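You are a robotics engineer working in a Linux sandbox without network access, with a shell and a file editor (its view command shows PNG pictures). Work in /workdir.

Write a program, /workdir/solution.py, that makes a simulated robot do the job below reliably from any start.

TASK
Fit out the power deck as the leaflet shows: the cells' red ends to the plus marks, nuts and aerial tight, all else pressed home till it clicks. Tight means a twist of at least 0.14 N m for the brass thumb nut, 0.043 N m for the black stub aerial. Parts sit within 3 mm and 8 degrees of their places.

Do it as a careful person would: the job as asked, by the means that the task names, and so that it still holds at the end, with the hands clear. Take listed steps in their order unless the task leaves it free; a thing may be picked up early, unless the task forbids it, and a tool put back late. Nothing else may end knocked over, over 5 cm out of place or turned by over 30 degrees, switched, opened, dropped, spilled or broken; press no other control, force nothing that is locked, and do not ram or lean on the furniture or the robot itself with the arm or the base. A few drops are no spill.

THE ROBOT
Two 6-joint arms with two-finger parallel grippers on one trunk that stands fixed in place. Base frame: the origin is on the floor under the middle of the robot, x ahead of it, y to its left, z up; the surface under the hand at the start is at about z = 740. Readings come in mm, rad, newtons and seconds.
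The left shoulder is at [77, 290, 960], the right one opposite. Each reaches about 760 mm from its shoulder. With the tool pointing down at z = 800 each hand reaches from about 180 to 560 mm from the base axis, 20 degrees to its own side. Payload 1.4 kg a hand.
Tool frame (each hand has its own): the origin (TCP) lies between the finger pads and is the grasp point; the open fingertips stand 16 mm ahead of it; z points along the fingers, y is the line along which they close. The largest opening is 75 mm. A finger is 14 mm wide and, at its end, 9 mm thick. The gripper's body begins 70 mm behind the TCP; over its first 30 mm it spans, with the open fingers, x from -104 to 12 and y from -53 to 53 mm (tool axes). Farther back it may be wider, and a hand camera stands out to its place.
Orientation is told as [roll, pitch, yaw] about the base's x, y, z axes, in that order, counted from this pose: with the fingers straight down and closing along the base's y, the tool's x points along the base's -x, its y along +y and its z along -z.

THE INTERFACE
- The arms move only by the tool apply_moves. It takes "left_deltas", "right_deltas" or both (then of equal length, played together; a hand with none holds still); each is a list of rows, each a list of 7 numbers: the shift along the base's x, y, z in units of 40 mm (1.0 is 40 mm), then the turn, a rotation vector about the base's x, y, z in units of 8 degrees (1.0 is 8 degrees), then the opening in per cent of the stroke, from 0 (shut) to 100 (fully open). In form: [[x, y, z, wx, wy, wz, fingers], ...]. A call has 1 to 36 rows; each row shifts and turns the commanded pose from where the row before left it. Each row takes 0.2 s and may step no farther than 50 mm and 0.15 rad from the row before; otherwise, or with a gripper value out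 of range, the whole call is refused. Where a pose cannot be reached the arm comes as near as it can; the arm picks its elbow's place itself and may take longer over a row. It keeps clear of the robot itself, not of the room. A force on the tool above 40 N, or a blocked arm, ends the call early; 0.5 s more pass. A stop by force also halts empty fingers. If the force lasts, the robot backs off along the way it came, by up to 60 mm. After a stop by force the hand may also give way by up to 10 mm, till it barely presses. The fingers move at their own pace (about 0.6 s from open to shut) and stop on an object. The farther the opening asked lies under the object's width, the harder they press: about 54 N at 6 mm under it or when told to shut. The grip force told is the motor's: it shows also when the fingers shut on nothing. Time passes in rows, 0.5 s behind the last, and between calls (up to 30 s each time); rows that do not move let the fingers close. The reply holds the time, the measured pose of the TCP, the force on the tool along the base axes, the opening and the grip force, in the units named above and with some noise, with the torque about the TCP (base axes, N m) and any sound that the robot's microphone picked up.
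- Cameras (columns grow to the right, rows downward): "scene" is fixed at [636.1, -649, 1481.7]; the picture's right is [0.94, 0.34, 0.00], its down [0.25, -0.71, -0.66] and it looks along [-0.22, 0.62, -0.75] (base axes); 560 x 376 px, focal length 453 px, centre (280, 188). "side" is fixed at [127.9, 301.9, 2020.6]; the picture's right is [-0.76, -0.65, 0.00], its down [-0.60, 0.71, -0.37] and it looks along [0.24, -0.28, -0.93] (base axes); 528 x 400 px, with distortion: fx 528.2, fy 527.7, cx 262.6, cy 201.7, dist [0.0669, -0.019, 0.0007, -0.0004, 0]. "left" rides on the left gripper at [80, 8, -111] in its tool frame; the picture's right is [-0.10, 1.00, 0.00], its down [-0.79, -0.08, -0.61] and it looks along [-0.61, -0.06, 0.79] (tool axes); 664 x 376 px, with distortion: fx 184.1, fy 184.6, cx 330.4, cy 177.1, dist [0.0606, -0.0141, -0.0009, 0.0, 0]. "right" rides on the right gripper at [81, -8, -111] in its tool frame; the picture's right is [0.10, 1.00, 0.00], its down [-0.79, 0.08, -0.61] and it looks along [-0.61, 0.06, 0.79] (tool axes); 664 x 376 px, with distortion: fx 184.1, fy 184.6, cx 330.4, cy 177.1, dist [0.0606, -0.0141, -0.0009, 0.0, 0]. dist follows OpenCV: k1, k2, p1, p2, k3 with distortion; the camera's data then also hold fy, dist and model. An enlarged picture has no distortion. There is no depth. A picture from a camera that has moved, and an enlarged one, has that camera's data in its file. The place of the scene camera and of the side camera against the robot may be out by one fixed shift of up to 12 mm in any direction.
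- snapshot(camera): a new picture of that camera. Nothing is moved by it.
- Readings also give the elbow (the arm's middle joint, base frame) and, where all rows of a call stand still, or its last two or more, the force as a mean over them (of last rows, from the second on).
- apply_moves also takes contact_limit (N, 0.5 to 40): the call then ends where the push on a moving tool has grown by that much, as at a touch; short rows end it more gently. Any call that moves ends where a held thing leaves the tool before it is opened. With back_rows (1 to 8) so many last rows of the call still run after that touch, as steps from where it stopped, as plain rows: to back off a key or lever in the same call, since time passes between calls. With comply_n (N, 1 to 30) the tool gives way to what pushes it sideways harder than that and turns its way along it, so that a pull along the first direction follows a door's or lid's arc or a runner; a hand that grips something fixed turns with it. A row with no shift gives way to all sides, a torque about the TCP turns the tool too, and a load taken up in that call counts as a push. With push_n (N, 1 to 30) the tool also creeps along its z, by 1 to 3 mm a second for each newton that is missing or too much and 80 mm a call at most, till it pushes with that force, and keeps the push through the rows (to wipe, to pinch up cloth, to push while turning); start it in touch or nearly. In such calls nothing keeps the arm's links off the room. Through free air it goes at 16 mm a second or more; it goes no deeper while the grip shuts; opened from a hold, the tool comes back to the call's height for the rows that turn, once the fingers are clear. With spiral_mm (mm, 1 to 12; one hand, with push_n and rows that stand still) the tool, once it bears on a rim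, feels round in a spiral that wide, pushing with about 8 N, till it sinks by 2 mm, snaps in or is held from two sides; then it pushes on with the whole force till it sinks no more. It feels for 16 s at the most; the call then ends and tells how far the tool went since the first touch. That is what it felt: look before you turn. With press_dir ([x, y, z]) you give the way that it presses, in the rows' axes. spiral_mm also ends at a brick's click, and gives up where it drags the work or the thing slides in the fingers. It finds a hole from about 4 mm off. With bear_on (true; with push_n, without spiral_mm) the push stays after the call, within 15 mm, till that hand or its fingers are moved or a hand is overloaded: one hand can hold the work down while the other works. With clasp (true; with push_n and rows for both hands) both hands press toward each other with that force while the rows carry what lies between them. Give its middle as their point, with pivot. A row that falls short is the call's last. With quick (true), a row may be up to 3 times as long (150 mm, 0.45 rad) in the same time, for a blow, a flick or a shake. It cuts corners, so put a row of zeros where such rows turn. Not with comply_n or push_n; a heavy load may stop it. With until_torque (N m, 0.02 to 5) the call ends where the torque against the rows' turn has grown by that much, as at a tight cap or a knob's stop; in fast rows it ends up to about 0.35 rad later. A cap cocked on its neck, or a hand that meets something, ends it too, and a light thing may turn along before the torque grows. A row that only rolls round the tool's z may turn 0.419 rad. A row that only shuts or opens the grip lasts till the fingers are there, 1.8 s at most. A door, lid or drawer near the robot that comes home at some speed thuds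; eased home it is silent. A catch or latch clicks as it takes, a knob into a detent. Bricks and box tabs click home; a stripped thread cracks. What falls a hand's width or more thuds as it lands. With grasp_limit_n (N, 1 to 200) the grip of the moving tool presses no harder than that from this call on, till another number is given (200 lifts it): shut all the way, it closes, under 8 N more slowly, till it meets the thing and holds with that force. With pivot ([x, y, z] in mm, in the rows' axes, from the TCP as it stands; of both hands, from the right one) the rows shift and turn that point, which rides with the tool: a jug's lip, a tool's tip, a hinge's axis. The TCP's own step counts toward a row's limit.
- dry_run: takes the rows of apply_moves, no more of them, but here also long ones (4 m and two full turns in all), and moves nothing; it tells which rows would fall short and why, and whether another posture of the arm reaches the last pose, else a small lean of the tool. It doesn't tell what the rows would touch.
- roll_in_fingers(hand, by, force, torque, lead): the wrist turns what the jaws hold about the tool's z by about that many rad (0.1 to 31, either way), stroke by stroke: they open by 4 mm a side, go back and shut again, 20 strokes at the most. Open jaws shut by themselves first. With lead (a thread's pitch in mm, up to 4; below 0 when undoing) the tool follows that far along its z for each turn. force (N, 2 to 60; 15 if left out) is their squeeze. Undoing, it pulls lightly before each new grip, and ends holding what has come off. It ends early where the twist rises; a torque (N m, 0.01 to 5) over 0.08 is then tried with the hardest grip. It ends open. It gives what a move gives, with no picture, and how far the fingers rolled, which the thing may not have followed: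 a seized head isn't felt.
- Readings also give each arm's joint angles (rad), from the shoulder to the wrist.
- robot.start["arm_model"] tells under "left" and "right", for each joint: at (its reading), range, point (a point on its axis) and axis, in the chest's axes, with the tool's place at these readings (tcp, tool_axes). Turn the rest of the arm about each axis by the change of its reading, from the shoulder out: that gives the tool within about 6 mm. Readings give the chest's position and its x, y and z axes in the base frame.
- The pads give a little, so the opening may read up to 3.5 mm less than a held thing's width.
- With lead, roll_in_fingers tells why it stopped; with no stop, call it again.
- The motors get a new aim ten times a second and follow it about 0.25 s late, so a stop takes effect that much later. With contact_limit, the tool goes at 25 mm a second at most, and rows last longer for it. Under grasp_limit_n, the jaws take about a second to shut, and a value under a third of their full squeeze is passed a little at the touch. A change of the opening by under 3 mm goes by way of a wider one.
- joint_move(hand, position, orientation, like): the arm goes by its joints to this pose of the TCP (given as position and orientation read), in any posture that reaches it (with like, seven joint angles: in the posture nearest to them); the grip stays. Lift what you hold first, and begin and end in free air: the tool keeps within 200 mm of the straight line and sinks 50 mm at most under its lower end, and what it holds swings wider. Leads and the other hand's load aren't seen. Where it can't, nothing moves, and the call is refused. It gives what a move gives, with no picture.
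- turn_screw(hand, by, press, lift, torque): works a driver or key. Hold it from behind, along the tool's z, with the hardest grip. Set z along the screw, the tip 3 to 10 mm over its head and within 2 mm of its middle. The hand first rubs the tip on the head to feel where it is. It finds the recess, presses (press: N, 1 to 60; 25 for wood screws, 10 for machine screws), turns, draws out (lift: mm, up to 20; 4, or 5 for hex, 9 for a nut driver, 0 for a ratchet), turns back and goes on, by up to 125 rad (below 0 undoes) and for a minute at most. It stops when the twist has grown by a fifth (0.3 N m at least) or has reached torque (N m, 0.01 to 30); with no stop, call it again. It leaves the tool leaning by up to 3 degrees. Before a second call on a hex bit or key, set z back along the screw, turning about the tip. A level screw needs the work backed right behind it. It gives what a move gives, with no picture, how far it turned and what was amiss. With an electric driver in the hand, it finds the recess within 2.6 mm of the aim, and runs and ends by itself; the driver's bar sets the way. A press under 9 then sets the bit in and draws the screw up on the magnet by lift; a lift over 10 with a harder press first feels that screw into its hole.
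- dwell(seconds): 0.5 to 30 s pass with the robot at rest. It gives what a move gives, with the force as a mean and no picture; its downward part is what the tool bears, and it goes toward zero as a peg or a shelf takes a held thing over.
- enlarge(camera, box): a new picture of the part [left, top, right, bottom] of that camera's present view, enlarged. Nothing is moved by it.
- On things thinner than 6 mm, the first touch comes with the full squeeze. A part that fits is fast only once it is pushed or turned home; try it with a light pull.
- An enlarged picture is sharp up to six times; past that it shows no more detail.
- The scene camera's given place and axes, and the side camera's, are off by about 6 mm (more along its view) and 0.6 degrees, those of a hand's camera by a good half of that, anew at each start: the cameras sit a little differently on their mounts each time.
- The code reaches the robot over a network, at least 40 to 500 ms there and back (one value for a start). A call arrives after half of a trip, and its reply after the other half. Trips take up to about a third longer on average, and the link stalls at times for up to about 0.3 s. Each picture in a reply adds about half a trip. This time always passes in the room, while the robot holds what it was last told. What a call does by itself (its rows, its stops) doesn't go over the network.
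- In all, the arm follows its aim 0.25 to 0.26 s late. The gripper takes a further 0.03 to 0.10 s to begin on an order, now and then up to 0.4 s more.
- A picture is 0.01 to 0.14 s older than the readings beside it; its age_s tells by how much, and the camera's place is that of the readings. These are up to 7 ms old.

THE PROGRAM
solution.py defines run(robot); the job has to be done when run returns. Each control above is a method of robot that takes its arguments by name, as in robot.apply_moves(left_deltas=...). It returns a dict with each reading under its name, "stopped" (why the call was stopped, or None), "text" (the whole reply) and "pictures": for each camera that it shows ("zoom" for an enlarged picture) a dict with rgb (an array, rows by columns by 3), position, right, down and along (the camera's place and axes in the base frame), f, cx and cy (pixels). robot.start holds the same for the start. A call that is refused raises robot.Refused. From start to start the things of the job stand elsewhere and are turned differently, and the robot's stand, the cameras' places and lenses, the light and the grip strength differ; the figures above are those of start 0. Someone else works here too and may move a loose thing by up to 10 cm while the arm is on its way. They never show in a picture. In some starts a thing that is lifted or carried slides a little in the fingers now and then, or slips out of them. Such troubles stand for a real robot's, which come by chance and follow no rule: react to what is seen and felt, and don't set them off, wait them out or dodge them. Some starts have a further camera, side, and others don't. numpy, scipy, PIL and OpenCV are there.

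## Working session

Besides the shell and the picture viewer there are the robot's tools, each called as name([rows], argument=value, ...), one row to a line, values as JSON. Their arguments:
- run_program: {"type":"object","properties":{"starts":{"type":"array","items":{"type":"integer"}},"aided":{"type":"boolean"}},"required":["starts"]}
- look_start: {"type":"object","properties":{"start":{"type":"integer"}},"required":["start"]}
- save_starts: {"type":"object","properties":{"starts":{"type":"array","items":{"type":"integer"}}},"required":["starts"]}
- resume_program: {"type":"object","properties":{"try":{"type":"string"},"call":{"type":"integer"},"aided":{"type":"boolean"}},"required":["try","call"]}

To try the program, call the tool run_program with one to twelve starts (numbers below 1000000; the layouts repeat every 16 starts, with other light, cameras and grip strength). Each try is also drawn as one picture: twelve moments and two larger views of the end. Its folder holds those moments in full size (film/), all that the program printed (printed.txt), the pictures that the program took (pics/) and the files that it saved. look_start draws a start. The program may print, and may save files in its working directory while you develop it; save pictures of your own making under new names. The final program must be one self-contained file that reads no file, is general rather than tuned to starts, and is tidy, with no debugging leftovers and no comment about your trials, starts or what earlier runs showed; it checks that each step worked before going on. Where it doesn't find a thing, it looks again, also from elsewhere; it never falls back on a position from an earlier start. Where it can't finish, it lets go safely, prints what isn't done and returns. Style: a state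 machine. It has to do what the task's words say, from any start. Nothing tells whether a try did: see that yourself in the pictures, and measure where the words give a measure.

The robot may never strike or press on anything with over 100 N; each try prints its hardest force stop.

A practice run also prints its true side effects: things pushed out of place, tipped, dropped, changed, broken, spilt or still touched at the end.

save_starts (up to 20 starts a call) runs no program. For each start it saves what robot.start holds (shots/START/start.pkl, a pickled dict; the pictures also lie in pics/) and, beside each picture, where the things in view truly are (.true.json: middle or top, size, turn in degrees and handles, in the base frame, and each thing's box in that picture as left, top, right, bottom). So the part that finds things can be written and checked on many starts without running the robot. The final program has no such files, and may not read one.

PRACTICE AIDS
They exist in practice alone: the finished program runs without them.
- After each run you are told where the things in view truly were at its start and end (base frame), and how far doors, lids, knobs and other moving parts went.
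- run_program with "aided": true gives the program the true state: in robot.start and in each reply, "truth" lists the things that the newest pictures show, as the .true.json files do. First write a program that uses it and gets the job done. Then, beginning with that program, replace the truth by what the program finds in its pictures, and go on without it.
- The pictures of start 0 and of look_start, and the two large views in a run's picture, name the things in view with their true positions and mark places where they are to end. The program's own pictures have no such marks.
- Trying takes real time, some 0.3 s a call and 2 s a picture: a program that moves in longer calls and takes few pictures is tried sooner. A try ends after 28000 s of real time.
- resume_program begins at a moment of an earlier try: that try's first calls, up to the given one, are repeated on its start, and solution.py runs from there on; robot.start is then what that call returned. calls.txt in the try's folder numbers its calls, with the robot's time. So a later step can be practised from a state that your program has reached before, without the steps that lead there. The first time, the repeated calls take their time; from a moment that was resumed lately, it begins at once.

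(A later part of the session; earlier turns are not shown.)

```bash
cd /workdir && cat src/f_arm.py src/g_find.py
```

```text
# ---------------------------------------------------------------------------
# The arms. The motors' readings are some degrees off, so each arm learns its
# own errors from its pictures of the deck; all other code uses true poses.
# ---------------------------------------------------------------------------

class ArmModel:
    """Where the tool and its camera truly are at given joint readings."""

    FOOT, OFFSET, SAG, PLAY, MOUNT = slice(0, 6), slice(6, 12), slice(12, 16), slice(16, 22), slice(22, 28)
    SPREAD = np.r_[25, 25, 12, 1 * DEG, 1 * DEG, 3 * DEG, [2 * DEG] * 6, [1.5 * DEG] * 4,
                   [0.08 * DEG] * 6, 3, 3, 6, [0.35 * DEG] * 3]

    def __init__(self, kinematics, told_mount):
        self.kinematics, self.told_mount = kinematics, told_mount
        self.errors = np.zeros(len(self.SPREAD))
        self.covariance = np.diag(self.SPREAD ** 2)
        self.sightings, self.barred = [], []

    @property
    def foot(self):
        at = pose(self.kinematics.points[0])
        return at @ twist(self.errors[self.FOOT]) @ inv(at)

    @property
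    def mount(self):
        """The camera's pose in the tool's frame."""
        return self.told_mount @ twist(self.errors[self.MOUNT])

    def loads(self, q):
        """About what torque the arm's own weight puts on joints 2 to 5."""
        tool, points, axes = self.kinematics.frames(q)
        weights = np.array([1, 1, 0.6, 1]) / 1000
        middles = np.array([(points[1] + points[2]) / 2, (points[2] + points[3]) / 2, points[4], apply(tool, [0, 0, -100])])
        return np.array([axes[j] @ np.cross(weights[j - 1:] @ (middles[j - 1:] - points[j]), [0, 0, -1]) for j in range(1, 5)])

    def bend(self, q, sense):
        return self.errors[self.OFFSET] + self.errors[self.PLAY] * sense + np.r_[0, self.errors[self.SAG] * self.loads(q), 0]

    def tool(self, q, sense):
        return self.foot @ self.kinematics.forward(q + self.bend(q, sense))

    def joints(self, tool, sense):
        """The readings at which the tool is truly at this pose; None if it is out of reach."""
        true = self.kinematics.inverse(inv(self.foot) @ tool)
        return None if true is None else true - self.bend(true - self.bend(true, sense), sense)

    def margin(self, tool):
        """How far the nearest joint is from its end at this pose; negative if the arm cannot or could not get there."""
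        told = inv(self.foot) @ tool
        true = self.kinematics.inverse(told)
        if true is None or any(norm(tool[:3, 3] - other[:3, 3]) < 20 and apart(tool, other) < 25 for other in self.barred):
            return -1.0
        x, y, z = apply(told, gripper(20).corners).T
        x, y, shoulder = x - self.kinematics.foot[0], np.abs(y), abs(self.kinematics.foot[1])
        if (((x < 105) & (z < 885) & (y < 420)) | ((x < 60) & (y < shoulder + 30)) | (np.hypot(x, y - shoulder) < 70)).any():
            return -1.0
        return self.kinematics.margin(true - self.errors[self.OFFSET])

    def predict(self, q, sense, where):
        """A thing's pose in the camera's frame and its derivative by the errors; q is None for the tool's own fingers."""
        slopes = np.zeros((6, len(self.SPREAD)))
        if q is None:
            seen = inv(self.mount) @ where
        else:
            tool, points, axes = self.kinematics.frames(q + self.bend(q, sense))
            camera = self.foot @ tool @ self.mount
            seen, points, axes = inv(camera) @ where, apply(self.foot, points), axes @ self.foot[:3, :3].T
            joints = np.vstack([np.cross(axes, where[:3, 3] - points).T, axes.T])
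            slopes[:, self.FOOT] = motion_at(where[:3, 3] - points[0])
            slopes[:, self.OFFSET], slopes[:, self.PLAY] = joints, joints * sense
            slopes[:, self.SAG] = joints[:, 1:5] * self.loads(q)
            slopes = np.kron(np.eye(2), camera[:3, :3].T) @ slopes
        slopes[:, self.MOUNT] = motion_at(seen[:3, 3])
        return seen, -slopes

    def learn(self, q, sense, where, seen, covariance):
        """Take in that a thing at `where` showed at `seen`, and solve for the errors again."""
        self.sightings.append((q, sense, where, seen, np.linalg.inv(covariance)))
        for width in (1e4, 100, 15) if len(self.sightings) < 12 else (15,):
            information, pull = np.diag(self.SPREAD ** -2), -self.errors / self.SPREAD ** 2
            for q, sense, where, seen, weight in self.sightings:
                expected, slopes = self.predict(q, sense, where)
                miss = difference(expected, seen)
                weighted = slopes.T @ weight / (1 + miss @ weight @ miss / width)
                information, pull = information + weighted @ slopes, pull + weighted @ miss
            self.covariance = np.linalg.inv(information)
            self.errors = self.errors + self.covariance @ pull


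class Trouble(Exception):
    """An arm did not get where it was sent, or a hand lost what it held."""


class Ear:
    """Keeps count of the clicks of parts going home and the pops of parts coming loose, and notes where the last pop was."""

    def __init__(self):
        self.clicks = self.pops = self.last_click = 0
        self.popped_at = None

    def hear(self, sounds, place):
        for sound in sounds.split(', '):
            if sound in ('snap', 'click'):
                self.last_click = self.clicks = self.clicks + 1
            elif sound == 'pop':
                self.last_click, self.pops, self.popped_at = 0, self.pops + 1, place


class Hand:
    """One arm with its gripper and camera.

    `aim` is the commanded pose, `sense` the side of its play that each joint lies on, and `drift` what the last
    picture showed of an error that the model does not explain.
    """

    STROKE = 75.0
    STIFFNESS = 2.2        # newtons for each mm that the commanded pose lies beyond a touch
    WRIST_STIFFNESS = 10   # N m for each rad
    GIVE = 0.16            # mm for each newton that the arm bends unseen by its motors

    def __init__(self, robot, side, ear):
        self.robot, self.side, self.ear = robot, side, ear
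        self.kinematics = Kinematics(robot.start, side)
        self.lens = robot.start['pictures'][side]
        self.q, self.sense, self.drift = np.array(robot.start[side + '_joint angles'])[JOINTS], np.zeros(6), np.zeros(3)
        self.opening, self.balance, self.held = self.STROKE, np.ones(3), None
        self.note(robot.start)
        self.aim = self.reading
        self.model = ArmModel(self.kinematics, inv(self.reading) @ Picture(self.lens).told)

    def note(self, reply, corners=()):
        """Take in a reply; `corners` are joint readings that the arm has passed on its way."""
        self.time, self.gap, self.squeeze = reply['t'], reply[self.side + '_finger_gap'], reply[self.side + '_grip_force']
        self.force = np.array(reply.get(self.side + '_mean force', reply[self.side + '_contact_force']))
        self.torque = np.array(reply[self.side + '_wrist_torque'])
        self.reading = tool_pose(reply[self.side + '_position'], reply[self.side + '_orientation'])
        self.ear.hear(reply.get('heard', ''), self.reading[:3, 3])
        now = self.kinematics.inverse(self.reading)
        for q in (*corners, np.array(reply[self.side + '_joint angles'])[JOINTS] if now is None else now):
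            self.q, self.sense = q, np.clip(self.sense + (q - self.q) / (0.1 * DEG), -1, 1)

    @property
    def bent(self):
        """The shift by which the arm gives way as it presses down."""
        return -DOWN * self.GIVE * max(0.0, self.force[2] - 1.5)

    @property
    def tool(self):
        return shifted(self.model.tool(self.q, self.sense), self.drift + self.bent)

    @property
    def camera(self):
        return self.tool @ self.model.mount

    @property
    def lag(self):
        """The shift and turn by which the commanded pose lies beyond the readings."""
        return (difference(self.reading, self.aim).reshape(2, 3) @ self.model.foot[:3, :3].T).ravel()

    @property
    def commanded(self):
        """Where the tool would be if nothing held it back."""
        return moved(shifted(self.tool, -self.bent), self.lag)

    @property
    def twist(self):
        """The torque with which the last joint turns clockwise, reckoned from how far it stays behind."""
        return self.WRIST_STIFFNESS * self.kinematics.axes[5, 2] * (self.q[5] - self.kinematics.inverse(self.aim)[5])

    @property
    def deck_sightings(self):
        return sum(q is not None for q, *_ in self.model.sightings)

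    @property
    def home(self):
        """A pose out of the way of the work and of the other arm."""
        side = np.sign(self.kinematics.foot[1])
        return self.model.foot @ pose(self.kinematics.foot + [175, side * 130, 1000], rot_z(side * 0.5) @ TOOL_DOWN)

    def play(self, steps, corners=(), **options):
        """Send steps of the commanded pose, in mm and rad along the axes of the readings."""
        percent = float(np.clip(100 * self.opening / self.STROKE, 0, 100))
        for first in range(0, len(steps), 36):
            batch = steps[first:first + 36]
            rows = [[*(step[:3] / 40).tolist(), *(step[3:] / (8 * DEG)).tolist(), percent] for step in batch]
            reply = self.robot.apply_moves(**{self.side + '_deltas': rows}, **options)
            self.note(reply, [q for row, q in corners if first <= row < first + 36])
            self.aim = functools.reduce(moved, batch, self.aim)
            why = reply['stopped'] or next((key for key in reply if 'out of reach' in key), '')
            if why or 'heard' in reply: log('   said', why[:90], reply.get('heard', ''))  # dev
            if why:
                self.aim = self.reading
            if self.held and self.gap < self.held.width - 5:
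                raise Trouble('a part slipped out of the fingers')
            if why and (self.held or 'left the tool' not in why):
                raise Trouble(why)
            if why:
                break

    def joints(self, tool):
        q = self.model.joints(shifted(tool, -self.drift), self.sense)
        if q is None:
            raise Trouble('a pose is out of reach')
        return q

    def follow(self, joints, corners=(), **options):
        """Play a path given as joint readings, from where the arm is."""
        poses, steps = [self.aim] + [self.kinematics.forward(q) for q in joints], []
        for step in (difference(a, b) for a, b in zip(poses, poses[1:])):
            parts = math.ceil(max(norm(step[:3]) / 49, norm(step[3:]) / 0.148, 0.1))
            steps += [step / parts] * parts
        self.play(steps, corners, **options)

    def line(self, target, pace=10.0, **options):
        """Move straight to a pose, by about `pace` mm a row, easing in and out."""
        start = self.commanded
        way, bend = difference(start, target), np.abs(self.joints(target) - self.joints(start))[:4].max()
        rows = math.ceil(1.2 * max(norm(way[:3]), 100 * norm(way[3:]), 220 * bend, 0.1) / pace)
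        self.follow([self.joints(moved(start, way * share)) for share in eased(rows)], **options)

    def path(self, targets):
        """Joint readings, row by row, that lead through these poses and ease in and out at each; and the corners."""
        path, corners = [self.q], []
        for target in targets:
            start, end = path[-1], self.joints(target)
            rows = math.ceil(1.5 * max(self.kinematics.length(start, end), np.abs(end - start)[:3].max() / 0.16)) + 1
            corners.append((len(path) - 1, start))
            path += [start + (end - start) * share for share in eased(rows)]
        return path[1:], corners

    def swing(self, *targets):
        """Move through free air, by the joints."""
        self.drift = np.zeros(3)
        self.follow(*self.path(targets))
        lag, miss = difference(self.aim, self.reading), difference(self.tool, targets[-1])
        if norm(miss[:3]) > 15 or norm(miss[3:]) > 5 * DEG:
            self.aim = self.reading
            raise Trouble('the arm fell short')
        self.aim = moved(self.aim, 0.2 * lag)

    def shift(self, by, **options):
        """Shift the commanded pose, whatever the arm has done so far."""
        self.line(shifted(self.commanded, by), **options)

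    def settle(self, target, within=0.5):
        """Move straight to a pose, and make up for what the joints' friction leaves undone."""
        self.line(target)
        for _ in range(2):
            miss = difference(self.tool, target)[:3]
            if norm(miss[:2]) < within and abs(miss[2]) < 2:
                break
            self.shift(0.5 * miss)

    def advance(self, target, way=DOWN, step=3.0):
        """Go along a line to a pose in short steps, or till the tool meets something. Tells whether it met something."""
        free = np.clip(self.force[2], 1, 3)
        for _ in range(40):
            before = self.tool
            miss = difference(before, target)[:3]
            ahead = miss @ way
            if ahead < 0.6:
                break
            stride = min(step, ahead)
            self.shift(way * stride + 0.4 * (miss - ahead * way))
            held_back = self.lag[:3] @ way > 2.6 and difference(before, self.tool)[:3] @ way < 0.5 * stride + 0.1
            if held_back or self.force[2] > free + 2.8:
                return True
        return False

    def bear(self, force):
        """Lean straight down, on what the tool touches, with about so many newtons."""
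        for _ in range(3):
            if abs(force - self.force[2]) > 1.3:
                self.shift(DOWN * np.clip((force - self.force[2]) / self.STIFFNESS, -10, 3))

    def press(self, most):
        """Push down ever harder, up to so many newtons or till something clicks."""
        clicks = self.ear.clicks
        for _ in range(20):
            if self.ear.clicks > clicks or self.force[2] > most:
                break
            self.shift(DOWN * 2.2)
            log('    push', self.tool[2, 3] - DECK_Z, self.force, self.lag[:3], self.gap)  # dev

    def grip(self, opening, squeeze=200):
        self.opening = opening
        self.play([np.zeros(6)], grasp_limit_n=squeeze)

    def look(self, point, width):
        """An enlarged picture from this hand's camera, centred on a point and about so many mm wide there."""
        lens = self.lens
        matrix = np.array([[lens['f'], 0, lens['cx']], [0, lens.get('fy', lens['f']), lens['cy']], [0, 0, 1]])
        seen = apply(inv(self.camera), [point])
        middle = cv2.projectPoints(seen, np.zeros(3), np.zeros(3), matrix, np.array(lens.get('dist', [0.0] * 5)))[0].ravel()
        size = np.array(lens['rgb'].shape[1::-1])
        half = size / np.clip(size[0] / lens['f'] * norm(seen) / width, 1.2, 6) / 2
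        middle = np.clip(middle, half, size - half)
        reply = self.robot.enlarge(camera=self.side, box=[*(middle - half).tolist(), *(middle + half).tolist()])
        return Picture(reply['pictures']['zoom'], self.balance)

    def blockers(self):
        """What of the hand itself is in its camera's way."""
        return [(hand_in_view(round(self.gap)), inv(self.model.mount), 1.0)]

    def bulk(self):
        """The shape of the hand with what it holds, in the tool's frame."""
        shape = gripper(round(max(self.gap, self.opening)))
        return Shape(shape.solids + [self.held.kind.bounds.placed(self.held.pose)], 50) if self.held else shape

    def sight(self, picture, shape, where, blockers=(), on_tool=False):
        """Match a shape whose true pose is known, and learn the arm's errors from it. Tells whether it matched."""
        q, common = (None, ([0.15, 0.3, 1.0], 0.5)) if on_tool else (self.q, (0.25, 0.08))
        where = where if on_tool else shifted(where, -self.bent)
        guess, slopes = self.model.predict(q, self.sense, where)
        covariance = slopes @ self.model.covariance @ slopes.T + np.linalg.inv(spread(guess, 0.7, 0.2))
        fit = locate(picture, shape, guess, covariance, blockers, good=0.7)
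        log('sight', self, fit, guess)  # dev
        if fit.score < (0.55 if apart(guess, fit.pose) < 4 else 0.68) or fit.count < (60 if on_tool else 150):
            return False
        drift = np.diag([0.0 if on_tool else 0.6 ** 2] * 3 + [0] * 3)
        doubt = fit.doubt(*common) + drift
        self.model.learn(q, self.sense, where, fit.pose, doubt)
        miss = difference(self.model.predict(q, self.sense, where)[0], fit.pose)
        self.drift = -self.camera[:3, :3] @ (drift @ np.linalg.solve(doubt, miss))[:3]
        return True


# ---------------------------------------------------------------------------
# Finding things
# ---------------------------------------------------------------------------

SURE = 0.55
ON_TABLE = np.linalg.inv(spread(np.eye(4), [4, 4, 3], [2.5, 2.5, 8]))


class Thing:
    """Something on the bench: its pose, the covariance of that, and how well it matched when last seen."""

    def __init__(self, kind, where, covariance=ON_TABLE, quality=1.0):
        self.kind, self.pose, self.covariance, self.quality = kind, where, covariance, quality
        self.examined = False

    @property
    def middle(self):
        return apply(self.pose, self.kind.middle)

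    def near(self, other, margin=0.0):
        return norm(other.middle - self.middle) < other.kind.radius + self.kind.radius + margin

    def settled(self):
        """The thing set level, if it is all but level in one of its postures."""
        up = self.pose[2, :3]
        rest = max((posture.rest[2, :3] for posture in self.kind.postures), key=lambda other: other @ up)
        if rest @ up < math.cos(6 * DEG) and self.kind is not CELL:
            return self
        turn = rot(np.cross(rest, up))
        turn = self.pose[:3, :3] @ (turn @ rot(np.cross(rest, turn.T @ up)))
        return Thing(self.kind, pose(self.middle - turn @ self.kind.middle, turn), self.covariance, self.quality)

    def flipped(self):
        """The thing turned end for end where it lies."""
        return Thing(self.kind, turned_about(self.middle, rot_z(math.pi)) @ self.pose, self.covariance, self.quality)

    def blocker(self, camera, margin=0.5):
        return self.kind.shape, inv(camera) @ self.pose, margin


class Load(Thing):
    """A part between the fingers, with its pose in the tool's frame; `gauged` once a touch has shown its depth."""

    def __init__(self, kind, where, width):
        super().__init__(kind, where)
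        self.width, self.gauged = width, False

    @property
    def tilt(self):
        """The angle between the fingers and the way in which the part goes in."""
        return math.acos(np.clip(-self.pose[2, 2], -1, 1))

    def update(self, seen, camera):
        """Take in a sighting. A gauged part keeps its depth, unless it has slid."""
        sight, change = unit(seen[:3, 3] - camera[:3, 3]), seen[:3, 3] - self.pose[:3, 3]
        self.gauged = self.gauged and norm(np.cross(sight, change)) < 1.5
        self.pose = shifted(seen, -sight * (change @ sight) * self.gauged)


class Match:
    """A thing fitted to a view near where it was thought to be; with `search`, anywhere that its covariance allows."""

    def __init__(self, view, thing, blockers=(), search=False):
        shape, picture, axes = thing.kind.shape, view.picture, np.kron(np.eye(2), view.camera[:3, :3])
        blockers = view.blockers + list(blockers)
        guess, covariance = inv(view.camera) @ thing.pose, axes.T @ thing.covariance @ axes
        information = np.linalg.inv(covariance)
        self.fit = fit = (locate(picture, shape, guess, covariance, blockers) if search else
                          Fit(picture, shape, guess, guess, information, blockers, (8, 5, 3), 300))
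        self.thing = Thing(thing.kind, view.camera @ fit.pose, thing.covariance, 0.0)
        self.agreement = self.likeness = 0.0
        if fit.count < 30:
            return
        self.thing.covariance = axes @ np.linalg.inv(np.linalg.inv(fit.doubt(0.4, 0.5)) + information) @ axes.T
        surface, solids = shape.surface_from(inv(fit.pose)[:3, 3], 150)
        pixels, shown = picture.pixels(apply(fit.pose, surface)), view.at(view.free, apply(self.thing.pose, surface))
        colours = view.cues.likeness(shape.colours[solids], picture.sample(pixels[None])[0])
        self.agreement = fit.score ** 1.5 * min(1, 0.2 + colours[shown].sum() / max(shown.sum(), 1))
        self.inside, self.around = view.masks(shape, fit.pose)
        if len(self.around):
            solid = min(1.0, 1.35 - view.table.flat[self.inside].mean())
            self.likeness = self.agreement * picture.contains(pixels, 14).mean() * shown.mean() ** 0.5 * solid
            rim = picture.soft.reshape(-1, 3)[self.around]
            unlike = view.cues.likeness(np.unique(shape.colours)[:, None], rim).max(0) < 0.5
            self.stands_out = 0.7 * unlike * (self.likeness > 0.8)

    def rate(self, explained):
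        """The quality of the match: a thing also has to end where its shape does."""
        if self.likeness:
            ends = np.maximum(explained.flat[self.around], self.stands_out).mean()
            self.thing.quality = self.likeness * min(1.0, ends + 0.05) ** 2
        return self.thing.quality


class View:
    """A picture of the bench from a known place, with masks of what is free to see and of the bare table."""

    def __init__(self, picture, camera, deck, blockers, hidden):
        self.picture, self.camera, self.blockers, self.free = picture, camera, blockers, ~hidden
        self.cues = Cues(picture, 2, 16, hidden)
        red, green, blue = np.moveaxis(cv2.medianBlur(picture.rgb.clip(0, 255).astype(np.uint8), 7).astype(np.float32), 2, 0)
        light = red + green + blue + 1
        warmth, plain = (red - blue) / light, np.abs(green / light - 0.33) < 0.04
        table_or_mat = plain & (((warmth > 0.08) & (warmth < 0.28)) | ((warmth < -0.13) & (warmth > -0.28)))
        light /= np.median(light[table_or_mat]) if table_or_mat.mean() > 0.02 else 350
        pixels = np.mgrid[:picture.size[1], :picture.size[0]][::-1].transpose(1, 2, 0)
        in_front = apply(inv(deck), ground(picture, camera, pixels))[..., 1] < 220
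        bare = (table_or_mat & (light > 0.45)) | (plain & (np.abs(warmth) < 0.13) & (light > 1.05) & in_front)
        _, labels, sizes, _ = cv2.connectedComponentsWithStats(bare.astype(np.uint8), connectivity=4)
        self.bare = bare & (sizes[labels, cv2.CC_STAT_AREA] > 2500)
        self.table, self.explained = self.bare & table_or_mat, self.bare | hidden

    def at(self, mask, points, border=0):
        """A mask's values where these points show; false outside the picture."""
        pixels = np.round(self.picture.pixels(apply(inv(self.camera), points))).astype(int)
        x, y = np.moveaxis(np.clip(pixels, 0, self.picture.size - 1), -1, 0)
        return self.picture.contains(pixels, border) & mask[y, x]

    def masks(self, shape, where):
        """The pixels of a shape and those of a narrow band round it, as flat indices."""
        inside = self.picture.covered([(shape, where, 0)]).astype(np.uint8)
        inner, outer = (cv2.dilate(inside, np.ones((2 * round(mm * self.picture.f / where[2, 3]) + 1,) * 2)) for mm in (2, 5))
        return np.flatnonzero(inside), np.flatnonzero(outer > inner)

    def explain(self, thing):
        self.explained |= self.picture.covered([thing.blocker(self.camera, 2.5)])

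    def candidates(self, postures):
        """Rough matches of (kind, posture) pairs wherever the picture shows something not yet explained."""
        picture, found = self.picture, []
        step = self.cues.shrink * (2 * self.cues.reach + 1)
        busy = cv2.blur((~self.explained).astype(np.float32), (step + 10, step + 10))
        for pixel in np.mgrid[step // 2:picture.size[0]:step, step // 3:picture.size[1]:step].reshape(2, -1).T:
            if busy[pixel[1], pixel[0]] < 0.01 or norm(ground(picture, self.camera, pixel) - self.camera[:3, 3]) > 800:
                continue
            for kind, posture in postures:
                score, where = posture.match(self.cues, self.camera, pixel)
                if score > 0.13:
                    found.append(Thing(kind, where, ON_TABLE, score))
        kept = []
        for thing in sorted(found, key=lambda thing: -thing.quality):
            rivals = [other for other in kept if norm(other.middle - thing.middle) < 0.8 * other.kind.radius]
            if not any(other.kind is thing.kind or other.quality > 3.5 * thing.quality for other in rivals):
                _, around = self.masks(thing.kind.shape, inv(self.camera) @ thing.pose)
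                if len(around) and self.explained.flat[around].mean() > (0.1 if thing.quality > 0.35 else 0.45):
                    kept.append(thing)
        return kept

    def find(self, postures):
        """The things that the picture shows, each pixel going to the best match."""
        matches, found = [Match(self, thing) for thing in self.candidates(postures)], []
        taken = np.zeros(self.free.size, bool)
        while matches:
            best = max(matches, key=lambda match: match.rate(self.explained))
            if best.thing.quality < 0.3:
                break
            found.append(best.thing)
            if best.thing.quality > 0.5:
                self.explain(best.thing)
            taken[best.inside] |= best.thing.kind is not STAND
            matches = [m for m in matches if m is not best and m.likeness and taken[m.inside].mean() < 0.4]
        return found
```

```bash
cd /workdir && cat src/h_bench.py src/i_move.py
```

```text
# ---------------------------------------------------------------------------
# What is known of the bench
# ---------------------------------------------------------------------------

class Obstacles:
    """Points on the things that are known, and on top of whatever may stand where the table was not seen."""

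    def __init__(self, known, unknown):
        self.clouds = known, unknown

    def clearance(self, shape, where, within=16):
        """How far a shape keeps from the known and from the unknown."""
        corners, into, distances = apply(where, shape.corners), inv(where), []
        for cloud in self.clouds:
            cloud = cloud[cloud[:, 2] > corners[:, 2].min() - within]
            cloud = cloud[((cloud > corners.min(0) - within) & (cloud < corners.max(0) + within)).all(1)]
            distances.append(shape.distance(apply(into, cloud)).min(initial=within) if len(cloud) else within)
        return np.array(distances)


class Bench:
    """The deck with what is fitted to it, the loose things round it, and a map of how high all else may stand."""

    STEP, MIDDLE = 5.0, np.array([124, 72])

    def __init__(self, deck):
        self.deck, self.assembly, self.fitted, self.things, self.doubted = deck, DECK.shape, {}, [], []
        x, y = (np.indices((248, 196)) - self.MIDDLE[:, None, None]) * self.STEP
        self.places = apply(deck, np.stack([x, y, np.full_like(x, TABLE_Z - DECK_Z)], -1))
        self.ceiling = np.where(y > 200, 400.0, np.where(np.abs(x) > 330, 120.0, 70.0))
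        self.seen = (np.abs(x) < 136) & (np.abs(y) < 62)
        self.ceiling[self.seen] = 0

    def goal(self, seat):
        return self.deck @ self.fitted.get(seat.on, np.eye(4)) @ seat.pose

    def set_fitted(self, seat, where):
        """Note the pose of the part in a seat, or None for an empty one."""
        self.fitted.pop(seat, None)
        if where is not None:
            self.fitted[seat] = inv(self.deck) @ where
        parts = [solid.placed(place) for other, place in self.fitted.items() for solid in other.kind.shape.solids]
        self.assembly = Shape(DECK.shape.solids + parts)

    def loose_count(self, kind):
        return sum(seat.kind is kind and seat not in self.fitted for seat in SEATS) if kind in KINDS else 1

    def loose(self, kind):
        """The best sightings of a kind, as many as there can be."""
        return sorted((t for t in self.things if t.kind is kind), key=lambda t: -t.quality)[:self.loose_count(kind)]

    def obstacles(self, without=None):
        known = [apply(self.deck, self.assembly.cloud)]
        known += [apply(t.pose, t.kind.shape.cloud) for t in self.things if t is not without]
        unknown = ndimage.binary_opening(self.ceiling > 0, np.ones((3, 3)))
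        heights = np.minimum(self.ceiling, 2.5 * self.STEP * ndimage.distance_transform_edt(unknown))
        sparse = (np.indices(heights.shape) % 2 == 0).all(0)
        tops = (self.places + heights[..., None] * [0, 0, 1])[unknown & (sparse | (heights < 60))]
        return Obstacles(np.vstack(known), tops)

    def rest(self, thing, eye):
        """Slide a thing along the line of sight to where it rests: on the table, the cells' stand or the deck."""
        low = thing.kind.lowest(thing.pose) - TABLE_Z
        ray = (thing.middle - eye) / (thing.middle - eye)[2]
        thing.pose = shifted(thing.pose, ray * (10 * (thing.kind is BOARD and low > 5) - low))
        supports = [(self.assembly, self.deck)] + [(STAND_BASE, stand.pose) for stand in self.loose(STAND) if stand is not thing]
        for _ in range(45 * (thing.kind is not STAND)):
            points = apply(thing.pose, thing.kind.shape.cloud[::3])
            if all(shape.distance(apply(inv(where), points)).min() > -1.2 for shape, where in supports):
                break
            thing.pose = shifted(thing.pose, ray)

    def view(self, hand, point, width, deck_hides=True):
        """A picture from a hand's camera, placed by the deck if enough of that shows."""
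        picture, blockers = hand.look(point, width), hand.blockers()
        held = [hand.held.blocker(hand.model.mount, 3)] if hand.held else []
        hand.sight(picture, self.assembly, self.deck, blockers + held)
        hidden, deck = picture.covered(blockers), inv(hand.camera) @ self.deck
        if deck_hides:
            hidden |= picture.covered([(self.assembly, deck, 1.0)]) & ~strange(picture, self.assembly, deck)
            blockers += [(self.assembly, deck, -0.3)]
        return View(picture, hand.camera, self.deck, blockers, hidden)

    def measure_board(self, hand):
        """Measure where the board has come to lie, since it has some play on its studs."""
        board = Thing(BOARD, self.deck @ self.fitted[BOARD_SEAT])
        picture = hand.look(board.middle, 210)
        nuts = [Thing(NUT, self.goal(seat)).blocker(hand.camera) for seat in self.fitted if seat.kind is NUT]
        blockers = hand.blockers() + nuts
        if hand.sight(picture, DECK.shape, self.deck, blockers + [board.blocker(hand.camera, 1.5)]):
            guess = inv(hand.camera) @ board.pose
            fit = Fit(picture, BOARD.shape, guess, guess, spread(guess, 1, [0.2, 0.2, 0.7]), blockers, (10, 6, 4, 3))
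            where = at_height(hand.camera @ fit.pose, hand.camera, board.pose[2, 3])
            log('board', fit.score, fit.count, untwist(inv(self.goal(BOARD_SEAT)) @ hand.camera @ fit.pose) / [1, 1, 1, DEG, DEG, DEG], untwist(inv(self.goal(BOARD_SEAT)) @ where)[:2])  # dev
            if fit.score > 0.6 and apart(where, self.goal(BOARD_SEAT)) < 3:
                self.set_fitted(BOARD_SEAT, level(where, where[2, 3]))

    def raised(self, hand, point):
        """How much higher than it belongs a point of the deck shows."""
        picture, guess = hand.look(point, 110), inv(hand.camera) @ self.deck
        blockers = hand.blockers() + [hand.held.blocker(hand.model.mount, 3)]
        fit = locate(picture, self.assembly, guess, np.linalg.inv(spread(guess, [0.7, 0.7, 2], [2, 1.5, 0.3])), blockers)
        return apply(hand.camera @ fit.pose @ inv(self.deck), point)[2] - point[2]

    def observe(self, hand, point, postures):
        """Look at the bench round a point, and bring the list of things and the map up to date."""
        view = self.view(hand, point, 430)
        for thing in self.loose(STAND):
            if thing.quality > SURE:
                view.explain(thing)
                postures = [(kind, posture) for kind, posture in postures if kind is not STAND]
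        found, sought = view.find(postures), {kind for kind, _ in postures}
        for old in list(self.things):
            twins = [new for new in found if new.kind is old.kind and norm(new.middle - old.middle) < 8 + 0.5 * old.kind.radius]
            points = apply(old.pose, old.kind.shape.cloud[::8])
            in_full = view.at(view.free, points, 20).mean() > 0.9
            if twins and not in_full and twins[0].quality < old.quality:
                found.remove(twins[0])
            elif twins or view.at(view.bare, points).mean() > 0.6 or (in_full and old.kind in sought):
                self.things.remove(old)
        for thing in found:
            thing.examined = norm(thing.middle - point) < 30
            thing.quality *= 0.7 ** sum(other.kind is thing.kind and other.near(thing, -other.kind.radius) for other in self.doubted)
        self.things += found
        for thing in sorted(found, key=lambda thing: thing.kind is not STAND):
            self.rest(thing, view.camera[:3, 3])
        for thing in self.things:
            if thing.kind is BOARD:
                view.explain(Thing(REST, shifted(thing.pose, [0, 0, -10])))
        clear = view.explained & view.free
        for height in (0, 10, 25, 50, 90, 150):
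            self.ceiling = np.where(view.at(clear, self.places + [0, 0, height]), np.minimum(self.ceiling, height), self.ceiling)
        self.seen |= view.at(view.free, self.places, 30) | view.at(clear, self.places)
        log('observe', hand.side, apply(inv(self.deck), point), [(t.kind.name, round(float(t.quality), 2)) for t in found])  # dev


# ---------------------------------------------------------------------------
# Getting about: safe ways for a hand, and good places to look from
# ---------------------------------------------------------------------------

def lifted(hand, tool, rise, pull):
    """A pose raised and drawn in toward the arm's foot."""
    outward = np.r_[(tool[:3, 3] - hand.model.foot[:3, :3] @ hand.kinematics.foot)[:2], 0]
    return shifted(tool, [0, 0, rise] - unit(outward) * np.clip(norm(outward) - 330, 0, pull))


def room_at(hand, obstacles, shape, tool):
    """How far a hand keeps from everything, the table included."""
    return min(*obstacles.clearance(shape, tool), apply(tool, shape.corners)[:, 2].min() - TABLE_Z)


def route(hand, obstacles, target):
    """The poses by way of which a hand best gets to a target."""
    start, shape, ways = hand.tool, hand.bulk(), []
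    rooms = [room_at(hand, obstacles, shape, tool) for tool in (start, target)]
    for rise, pull, by_home in ((0, 0, 0), (45, 0, 0), (90, 0, 0), (60, 60, 0), (130, 130, 0), (60, 0, 1), (110, 110, 1)):
        ends = [lifted(hand, tool, max(0, min(rise, TABLE_Z + 90 + rise - tool[2, 3])), pull) for tool in (start, target)]
        way = [tool for tool, near in zip(ends, (start, target)) if norm(tool - near) > 5 and hand.model.margin(tool) > 0]
        way[len(way) // 2:len(way) // 2] = [hand.home] * by_home
        shortfall = 0.0
        for q in hand.path(way + [target])[0]:
            tool = hand.model.tool(q, hand.sense)
            away = [apart(tool, end) for end in (start, target)]
            wanted = min(15, *(room + 0.3 * distance - 1 for room, distance in zip(rooms, away)))
            shortfall += max(0, wanted - room_at(hand, obstacles, shape, tool)) + 20 * (hand.model.margin(tool) < 0 < min(away) - 30)
        ways.append((shortfall, way + [target]))
        if shortfall == 0:
            break
    log('route', hand.side, [round(s) for s, _ in ways])  # dev
    return min(ways, key=lambda way: way[0])[1]


def viewpoint(hand, obstacles, point, slant=0.0):
    """The tool's pose for a good look down at a point, and a measure of how coarse that look is."""
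    foot, mount, options = hand.kinematics.foot, hand.model.mount, []
    for back, side, height in itertools.product((-60, 0, 60, 120, 200, 300, 400), (0, -130, 130), (290, 370, 460)):
        outward = unit(np.r_[(point - foot)[:2], 0])
        eye = point - outward * back + np.cross([0, 0, side], outward) + [0, 0, height]
        facing = rot_z(math.atan2(*(eye - foot)[1::-1]))
        sight = (point - eye) @ facing
        tilt = np.clip(math.atan2(sight[0], -sight[2]) - 12 * DEG, -25 * DEG, 50 * DEG)
        turn = facing @ rot_y(-tilt) @ rot_z(slant) @ TOOL_DOWN
        if -10 * DEG < math.atan2(-(sight @ facing.T @ turn)[0], (sight @ facing.T @ turn)[2]) < 24 * DEG:
            options.append((norm(sight) ** 2 / height - 1.2 * slant * side, pose(eye - turn @ mount[:3, 3], turn)))
    for coarseness, tool in sorted(options, key=lambda option: option[0]):
        if hand.model.margin(tool) > 0.08 and room_at(hand, obstacles, gripper(12), tool) > 15:
            return coarseness, tool
    return math.inf, None


def calibration_poses(hand, bench):
    """Safe and varied poses of the tool from which its camera has the deck in view."""
    chance, obstacles, poses = np.random.default_rng(0), bench.obstacles(), []
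    corners = apply(bench.deck, [(x, y, 0) for x in (-90, 90) for y in (-40, 40)])
    body = hand.blockers()[0][0]
    for _ in range(6000):
        azimuth, radius, height, tilt, lean, roll = chance.uniform([-1.6, 200, 830, -0.2, -0.45, -1.8], [1.6, 560, 990, 0.8, 0.45, 1.8])
        tool = pose(hand.kinematics.foot, rot_z(azimuth)) @ pose([radius, 0, height], rot_y(-tilt) @ rot_x(lean) @ rot_z(roll) @ TOOL_DOWN)
        camera = tool @ hand.model.mount
        seen = apply(inv(camera), corners)
        eye = apply(inv(bench.deck), camera[:3, 3])
        if ((np.abs(seen[:, :2]) < seen[:, 2:] * [1.2, 0.8]).all() and norm(eye[:2]) < 1.2 * eye[2] and norm(eye) < 520
                and not body.hides(apply(inv(tool), corners), hand.model.mount[:3, 3], 4).any()
                and hand.model.margin(tool) > 0.15 and room_at(hand, obstacles, gripper(12), shifted(tool, [0, 0, -15])) > 15):
            poses.append(tool)
            if len(poses) == 120:
                break
    return poses


def information_gain(hand, deck, tool):
    """How much a sighting of the deck from this pose would tell of the arm's errors."""
    seen, slopes = hand.model.predict(hand.joints(tool), np.zeros(6), deck)
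    far = norm(seen[:3, 3]) / 300
    weight = spread(seen, [0.5 * far, 0.5 * far, 0.8 * far], [0.35 * far, 0.25 * far, 0.15 * far])
    return np.linalg.slogdet(np.eye(6) + weight @ slopes @ hand.model.covariance @ slopes.T)[1]
```

```bash
cd /workdir && cat src/j_plan.py
```

```text
# ---------------------------------------------------------------------------
# Planning: which hand takes a part, and how; and where it is put down on the way, if it must be
# ---------------------------------------------------------------------------

RELEASE_PLAY = 2.5
SLANTS = np.radians([(3.75 * k, lean) for k in range(-48, 48) for lean in ((0,) if k % 2 else (0, -8, 8, -15, 15))
                     if k % 2 == 0 or 8 < abs(k) < 16])


class Grasp:
    """The tool's pose in a part's frame as the fingers close, and once the part has settled between them."""

    def __init__(self, tool, held, width, opening, tilt, spare, cost):
        self.tool, self.held, self.width, self.opening = tool, held, width, opening
        self.tilt, self.spare, self.cost = tilt, spare, cost


def place_pads(kind, pinch, turn, opening, up):
    """Where the tool, turned so, best lies on a pinch: its place, the room left under its tips, and a cost."""
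    axis, middle, size = pinch
    grid = np.insert(np.mgrid[-3:4, -3:4].reshape(2, -1).T / 7, axis, 0, axis=1) * size
    half = np.eye(3)[axis] * size / 2 * (kind is not CELL)
    faces = np.array([grid + half, grid - half]) @ turn
    offsets = np.array([(x, 0, z) for x in np.arange(-9, 9.1, 1.5) for z in np.arange(2, 20, 0.5)])
    x, _, z = np.moveaxis(faces + offsets[:, None, None], -1, 0)
    covered = (np.abs(x) < 7) & (z < 16)
    face = size.prod() / size[axis]
    share = np.minimum(1, covered.mean(2).min(1) * face / min(face, 120))
    off_middle = np.linalg.norm(covered.sum(1) @ grid[:, :2] / np.maximum(covered.sum((1, 2)), 1)[:, None], axis=1)
    places = middle - offsets @ turn.T
    tips = np.vstack([solid.rings.reshape(-1, 3) for solid in gripper(opening).solids[0:4:3]]) @ turn.T
    spare = places @ up + (tips @ up).min() - kind.lowest(pose(turn=np.array([up] * 3)))
    if turn[2, 2] < 0:
        spare = np.minimum(spare, places[:, 2] + tips[:, 2].min() - kind.floor)
    costs = 3 * (1 - share) ** 2 + 0.03 * off_middle ** 2 + 0.15 * np.maximum(0, 2.5 - spare) + 0.002 * (offsets[:, 0] ** 2 + 16 - offsets[:, 2])
    costs[(spare < 0.7) | (share < 0.15)] = np.inf
    best = costs.argmin()
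    return places[best], spare[best], costs[best]


@functools.lru_cache(None)
def grasps(kind, up):
    """The ways to grip a part whose own axes have `up` pointing away from the table."""
    up, found = unit(up), []
    for rank, pinch in enumerate(kind.pinches):
        axis, middle, size = pinch
        for sign, (tilt, lean) in itertools.product((1, -1), SLANTS):
            closing = sign * np.eye(3)[axis]
            square = rot(closing * tilt) @ np.c_[np.cross(closing, [0, 0, -1]), closing, [0, 0, -1]]
            turn = square @ rot_x(lean)
            if turn[:, 2] @ up > -0.5 or abs(turn[:, 1] @ up) > 0.4 or (lean and not kind.fold):
                continue
            for play, penalty in ((5.5, 0), (3, 0.5)):
                opening = round(size[axis] * math.cos(lean) + size[2] * abs(math.sin(lean)) + 2 * play)
                place, spare, cost = place_pads(kind, pinch, turn, opening, up)
                tool = pose(place, turn)
                if cost < math.inf and gripper(opening).distance(apply(inv(tool), kind.shape.cloud[::2])).min() > 0.2:
                    held = pose(middle + square @ turn.T @ (place - middle), square)
                    cost += penalty + 0.2 * rank + (lean / ((14 if kind is CELL else 8) * DEG)) ** 2
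                    found.append(Grasp(tool, held, size[axis], opening, abs(tilt), spare, cost))
    return sorted(found, key=lambda grasp: grasp.cost)


def grasps_at(kind, where):
    """Every (grasp, pose of the part) for a part that lies so; a round part may be thought of as turned."""
    poses = [where @ symmetry for symmetry in kind.symmetries[:12]] if not kind.fold else [where]
    return [(grasp, other) for other in poses for grasp in grasps(kind, tuple(np.round(other[2, :3] * 25).astype(int)))]


def hinge(tool):
    """The point of a fuse about which it turns between the pads, for this pose of the tool in its frame."""
    face = np.array([(x, 0, z) for x in np.linspace(-2.5, 2.5, 6) for z in np.linspace(7.9, 19.4, 12)])
    x, _, z = apply(inv(tool), face).T
    return np.average(face, axis=0, weights=((np.abs(x) < 7) & (z < 16)) + 1e-3) + [0, 0, 1]


def slant_of(tool):
    """By how much the fingers lean across a fuse: positive where they point to its +x."""
    return math.atan2(tool[0, 2], -tool[2, 2])


def pivoted(tool, by):
    """The tool's pose in a fuse's frame once that has turned so far toward the fingers' line."""
    return turned_about(hinge(tool), rot_y(by * np.sign(slant_of(tool)))) @ tool


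class Stroke:
    """A push of a fuse's blades against a wall. It leans by `lean` as they touch, and swings about their tips."""

    def __init__(self, wall, lean, tool):
        self.wall, self.lean = wall, lean
        self.angle = min(abs(slant_of(tool)), lean)
        facing = wall @ pose(turn=rot_z(0 if slant_of(tool) > 0 else math.pi))
        self.tools = [facing @ pose(turn=rot_y((lean - by) * np.sign(slant_of(tool)))) @ pivoted(tool, by)
                      for by in np.linspace(0, self.angle, 7)]
        self.after = pivoted(tool, self.angle)


class Move:
    """One hand takes a part, thought of as lying at `start`, and brings it to `goal`: a seat or a place on the table.

    A fuse may need a `stroke` on the way.
    """

    def __init__(self, cost, hand=None, grasp=None, start=None, goal=None, seat=None, stroke=None):
        self.cost, self.hand, self.grasp, self.start = cost, hand, grasp, start
        self.goal, self.seat, self.stroke = goal, seat, stroke


class Planner:
    """Weighs the ways to bring a thing to one of some seats.

    `mishaps` are (hand, tool pose) that did not work out. The open fingers keep `least_room` mm from what is known.
    """

    STAGING = 3.0

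    def __init__(self, bench, hands, thing, seats, mishaps, least_room=0.3):
        self.bench, self.hands, self.thing, self.kind, self.seats = bench, hands, thing, thing.kind, seats
        self.mishaps, self.least_room = mishaps, least_room
        self.obstacles, self.known_costs = bench.obstacles(without=thing), {}

    def cost(self, hand, tool, opening):
        """How awkward it is to have the tool at this pose."""
        key = hand, opening, np.round(tool * 50).astype(int).tobytes()
        if key not in self.known_costs:
            self.known_costs[key] = math.inf
            shape = gripper(opening)
            heights = apply(tool, shape.corners)[:, 2] - TABLE_Z
            body = heights[shape.corners[:, 2] < -20].min()
            margin = min(hand.model.margin(tool), 0.3) if body > 3 and heights.min() > -3 else -1
            if margin > 0.04 and hand.model.margin(shifted(tool, [0, 0, 35])) > 0.02:
                known, unknown = self.obstacles.clearance(shape, tool, 12)
                if known > self.least_room:
                    cost = 2 * max(0, 1 - margin / 0.25) ** 2 + 3 * max(0, 1 - known / 4) ** 2
                    cost += 3 * (1 - unknown / 12) ** 2 + 2 * max(0, 1 - body / 15) ** 2
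                    cost += sum(2.5 * math.exp(-apart(tool, other) / 40) for whose, other in self.mishaps if whose is hand)
                    self.known_costs[key] = cost
        return self.known_costs[key]

    def stroke(self, hand, tool):
        """The cost of standing up a fuse that is held so, and the best stroke to begin with."""
        best = math.inf, None
        for lean in np.radians([25, 15, 35, 45, 55]):
            model = Stroke(np.eye(4), lean, tool)
            extra = 1 + (lean / (55 * DEG)) ** 2 + 1.5 * (abs(slant_of(model.after)) / (25 * DEG)) ** 2
            for wall in WALLS:
                cost, wall = extra + 0.3 * (wall[2, 3] + 3), self.bench.deck @ wall
                for tool_there in model.tools[::3]:
                    cost += 0.5 * self.cost(hand, wall @ tool_there, 18) if cost < best[0] else 0
                if cost < best[0] and hand.model.margin(shifted(wall @ model.tools[-1], -12 * wall[:3, 0])) > 0.02:
                    best = cost, Stroke(wall, lean, tool)
        return best

    def entering(self, hand, held, width):
        """The best move that seats a part held so."""
        tilt, opening, best = math.acos(np.clip(-held[2, 2], -1, 1)), round(width + 2 * RELEASE_PLAY), Move(math.inf)
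        if tilt < (25 if self.kind in FUSES else 60 if self.kind.fold else 7) * DEG:
            for seat, symmetry in itertools.product(self.seats, self.kind.symmetries):
                goal = self.bench.goal(seat) @ symmetry
                cost = (tilt / (25 * DEG)) ** 2 + self.cost(hand, goal @ held, opening) + self.strain(hand, goal @ held)
                if cost < best.cost:
                    best = Move(cost, goal=goal, seat=seat)
        return best

    def seating(self, hand, grasp):
        """The best move that seats a part held so, with a stroke on the way if that is better."""
        best = self.entering(hand, grasp.held, grasp.width)
        if self.kind in FUSES and 8 * DEG < grasp.tilt < 95 * DEG:
            upright = self.entering(hand, pivoted(grasp.held, abs(slant_of(grasp.held))), grasp.width)
            if upright.cost + 1 < best.cost:
                cost, upright.stroke = self.stroke(hand, grasp.held)
                upright.cost += cost
                upright.cost += BIAS(grasp)  # dev
                best = min(best, upright, key=lambda move: move.cost)
        return best

    def strain(self, hand, tool):
        """A part that is screwed on wants the wrist near the middle of its range, and room to turn it."""
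        q = hand.model.joints(tool, np.zeros(6)) if self.kind.thread else None
        if q is None:
            return 0.0
        return 0.3 * q[5] ** 2 + 0.6 * sum(hand.model.margin(tool @ pose(turn=rot_z(roll))) < 0.1 for roll in (-1.5, -0.8, 0.8, 1.5))

    def picks(self):
        """Every way to take up the part, cheapest first."""
        moves = [Move(grasp.cost + self.cost(hand, start @ grasp.tool, grasp.opening), hand, grasp, start)
                 for grasp, start in grasps_at(self.kind, self.thing.pose) for hand in self.hands]
        return sorted((move for move in moves if move.cost < math.inf), key=lambda move: move.cost)

    def direct(self, picks):
        best = Move(math.inf)
        for pick in picks:
            if pick.cost >= best.cost:
                break
            end = self.seating(pick.hand, pick.grasp)
            if pick.cost + end.cost < best.cost:
                best = Move(pick.cost + end.cost, pick.hand, pick.grasp, pick.start, end.goal, end.seat, end.stroke)
        return best

    def free_spots(self):
        """Poses on the table, spread round the deck, where there is room to put the part down; and how cramped each is."""
        bench = self.bench
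        taken = bench.ceiling > 0
        cells = np.round(apply(inv(bench.deck), self.obstacles.clouds[0])[:, :2] / bench.STEP).astype(int) + bench.MIDDLE
        taken[tuple(np.clip(cells, 0, np.array(taken.shape) - 1).T)] = True
        room = ndimage.distance_transform_edt(~ndimage.binary_closing(ndimage.binary_opening(taken, np.ones((2, 2))))) * bench.STEP
        room -= norm(np.ptp(apply(self.thing.pose, self.kind.shape.corners), axis=0)[:2]) / 2
        worth = np.minimum(room, 40) - 0.08 * np.linalg.norm(bench.places - bench.deck[:3, 3], axis=2)
        worth[(room < 6) | (bench.places[..., 0] < 230)] = -np.inf
        spots = []
        while len(spots) < 14 and worth.max() > -np.inf:
            best = np.unravel_index(worth.argmax(), worth.shape)
            spots.append((bench.places[best], max(0, 1 - room[best] / 25)))
            worth[np.linalg.norm(bench.places - bench.places[best], axis=2) < 55] = -np.inf
        return [(pose(spot, rot_z(k * math.pi / 6)), cramped) for spot, cramped in spots for k in range(12)]

    def putting(self, pick, goal):
        """The cost of putting the part down so."""
        tool = goal @ pick.grasp.held
        if tool[2, 2] > -0.45 or apply(tool, gripper(20).corners)[:, 2].min() < TABLE_Z + 0.3:
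            return math.inf
        return self.cost(pick.hand, tool, round(pick.grasp.width + 2 * RELEASE_PLAY) + 2)

    def staged(self, picks, posture, onward, limit=math.inf):
        """The first move of the best plan that puts the part down in a posture and grips it anew at an `onward` cost."""
        best, firsts = Move(limit), {}
        for pick in picks:
            if (posture.rest @ pick.grasp.held)[2, 2] < -0.45:
                firsts.setdefault((pick.hand, np.round(pick.grasp.held[:3, :3], 2).tobytes()), pick)
        seconds = [(grasp.cost + onward(hand, grasp), hand, grasp, start)
                   for grasp, start in grasps_at(self.kind, posture.rest) if firsts and grasp.cost < 3.5 for hand in self.hands]
        seconds = sorted((second for second in seconds if second[0] < math.inf), key=lambda second: second[0])[:60]
        for place, cramped in self.free_spots if seconds else ():
            base, then = self.STAGING + cramped, math.inf
            for cost, hand, grasp, start in seconds:
                if cost >= then or base + picks[0].cost + cost >= best.cost:
                    break
                then = min(then, cost + self.cost(hand, place @ start @ grasp.tool, grasp.opening))
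            for pick in firsts.values():
                if base + then + pick.cost >= best.cost:
                    break
                cost = base + then + pick.cost + self.putting(pick, place @ posture.rest)
                if cost < best.cost:
                    best = Move(cost, pick.hand, pick.grasp, pick.start, place @ posture.rest)
        return best

    def first_move(self, picks, reluctance=0.0):
        """The first move of the best plan, or None; `reluctance` counts against putting the part down."""
        moves = [self.direct(picks)]
        if picks and moves[0].cost > picks[0].cost + self.STAGING + reluctance:
            moves.append(self.staged(picks, self.kind.at_rest, lambda *way: self.seating(*way).cost, moves[0].cost - reluctance))
        if not any(move.hand for move in moves):
            # A part that lies on its back is first laid on its side.
            moves = [self.staged(picks, posture, lambda _, grasp: (grasp.tilt / (40 * DEG)) ** 8)
                     for posture in self.kind.postures if self.thing.pose[2, 2] + 0.3 < posture.rest[2, 2] < 0.9]
        return min((move for move in moves if move.hand), key=lambda move: move.cost, default=None)

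    def riddance(self, picks):
        """A move that only puts the part down somewhere free, as near to one of its postures as can be; or None."""
        best = Move(math.inf)
        for pick in picks[:10]:
            hanging = self.kind.posture(TOOL_DOWN @ pick.grasp.held[:3, :3].T)
            for rank, posture in enumerate([*self.kind.postures, hanging]):
                for place, cramped in self.free_spots:
                    cost = pick.cost + cramped + 3 * min(rank, 1) + 3 * (posture is hanging)
                    cost += self.putting(pick, place @ posture.rest) if cost < best.cost else 0
                    if cost < best.cost:
                        best = Move(cost, pick.hand, pick.grasp, pick.start, place @ posture.rest)
        return best if best.hand else None
```

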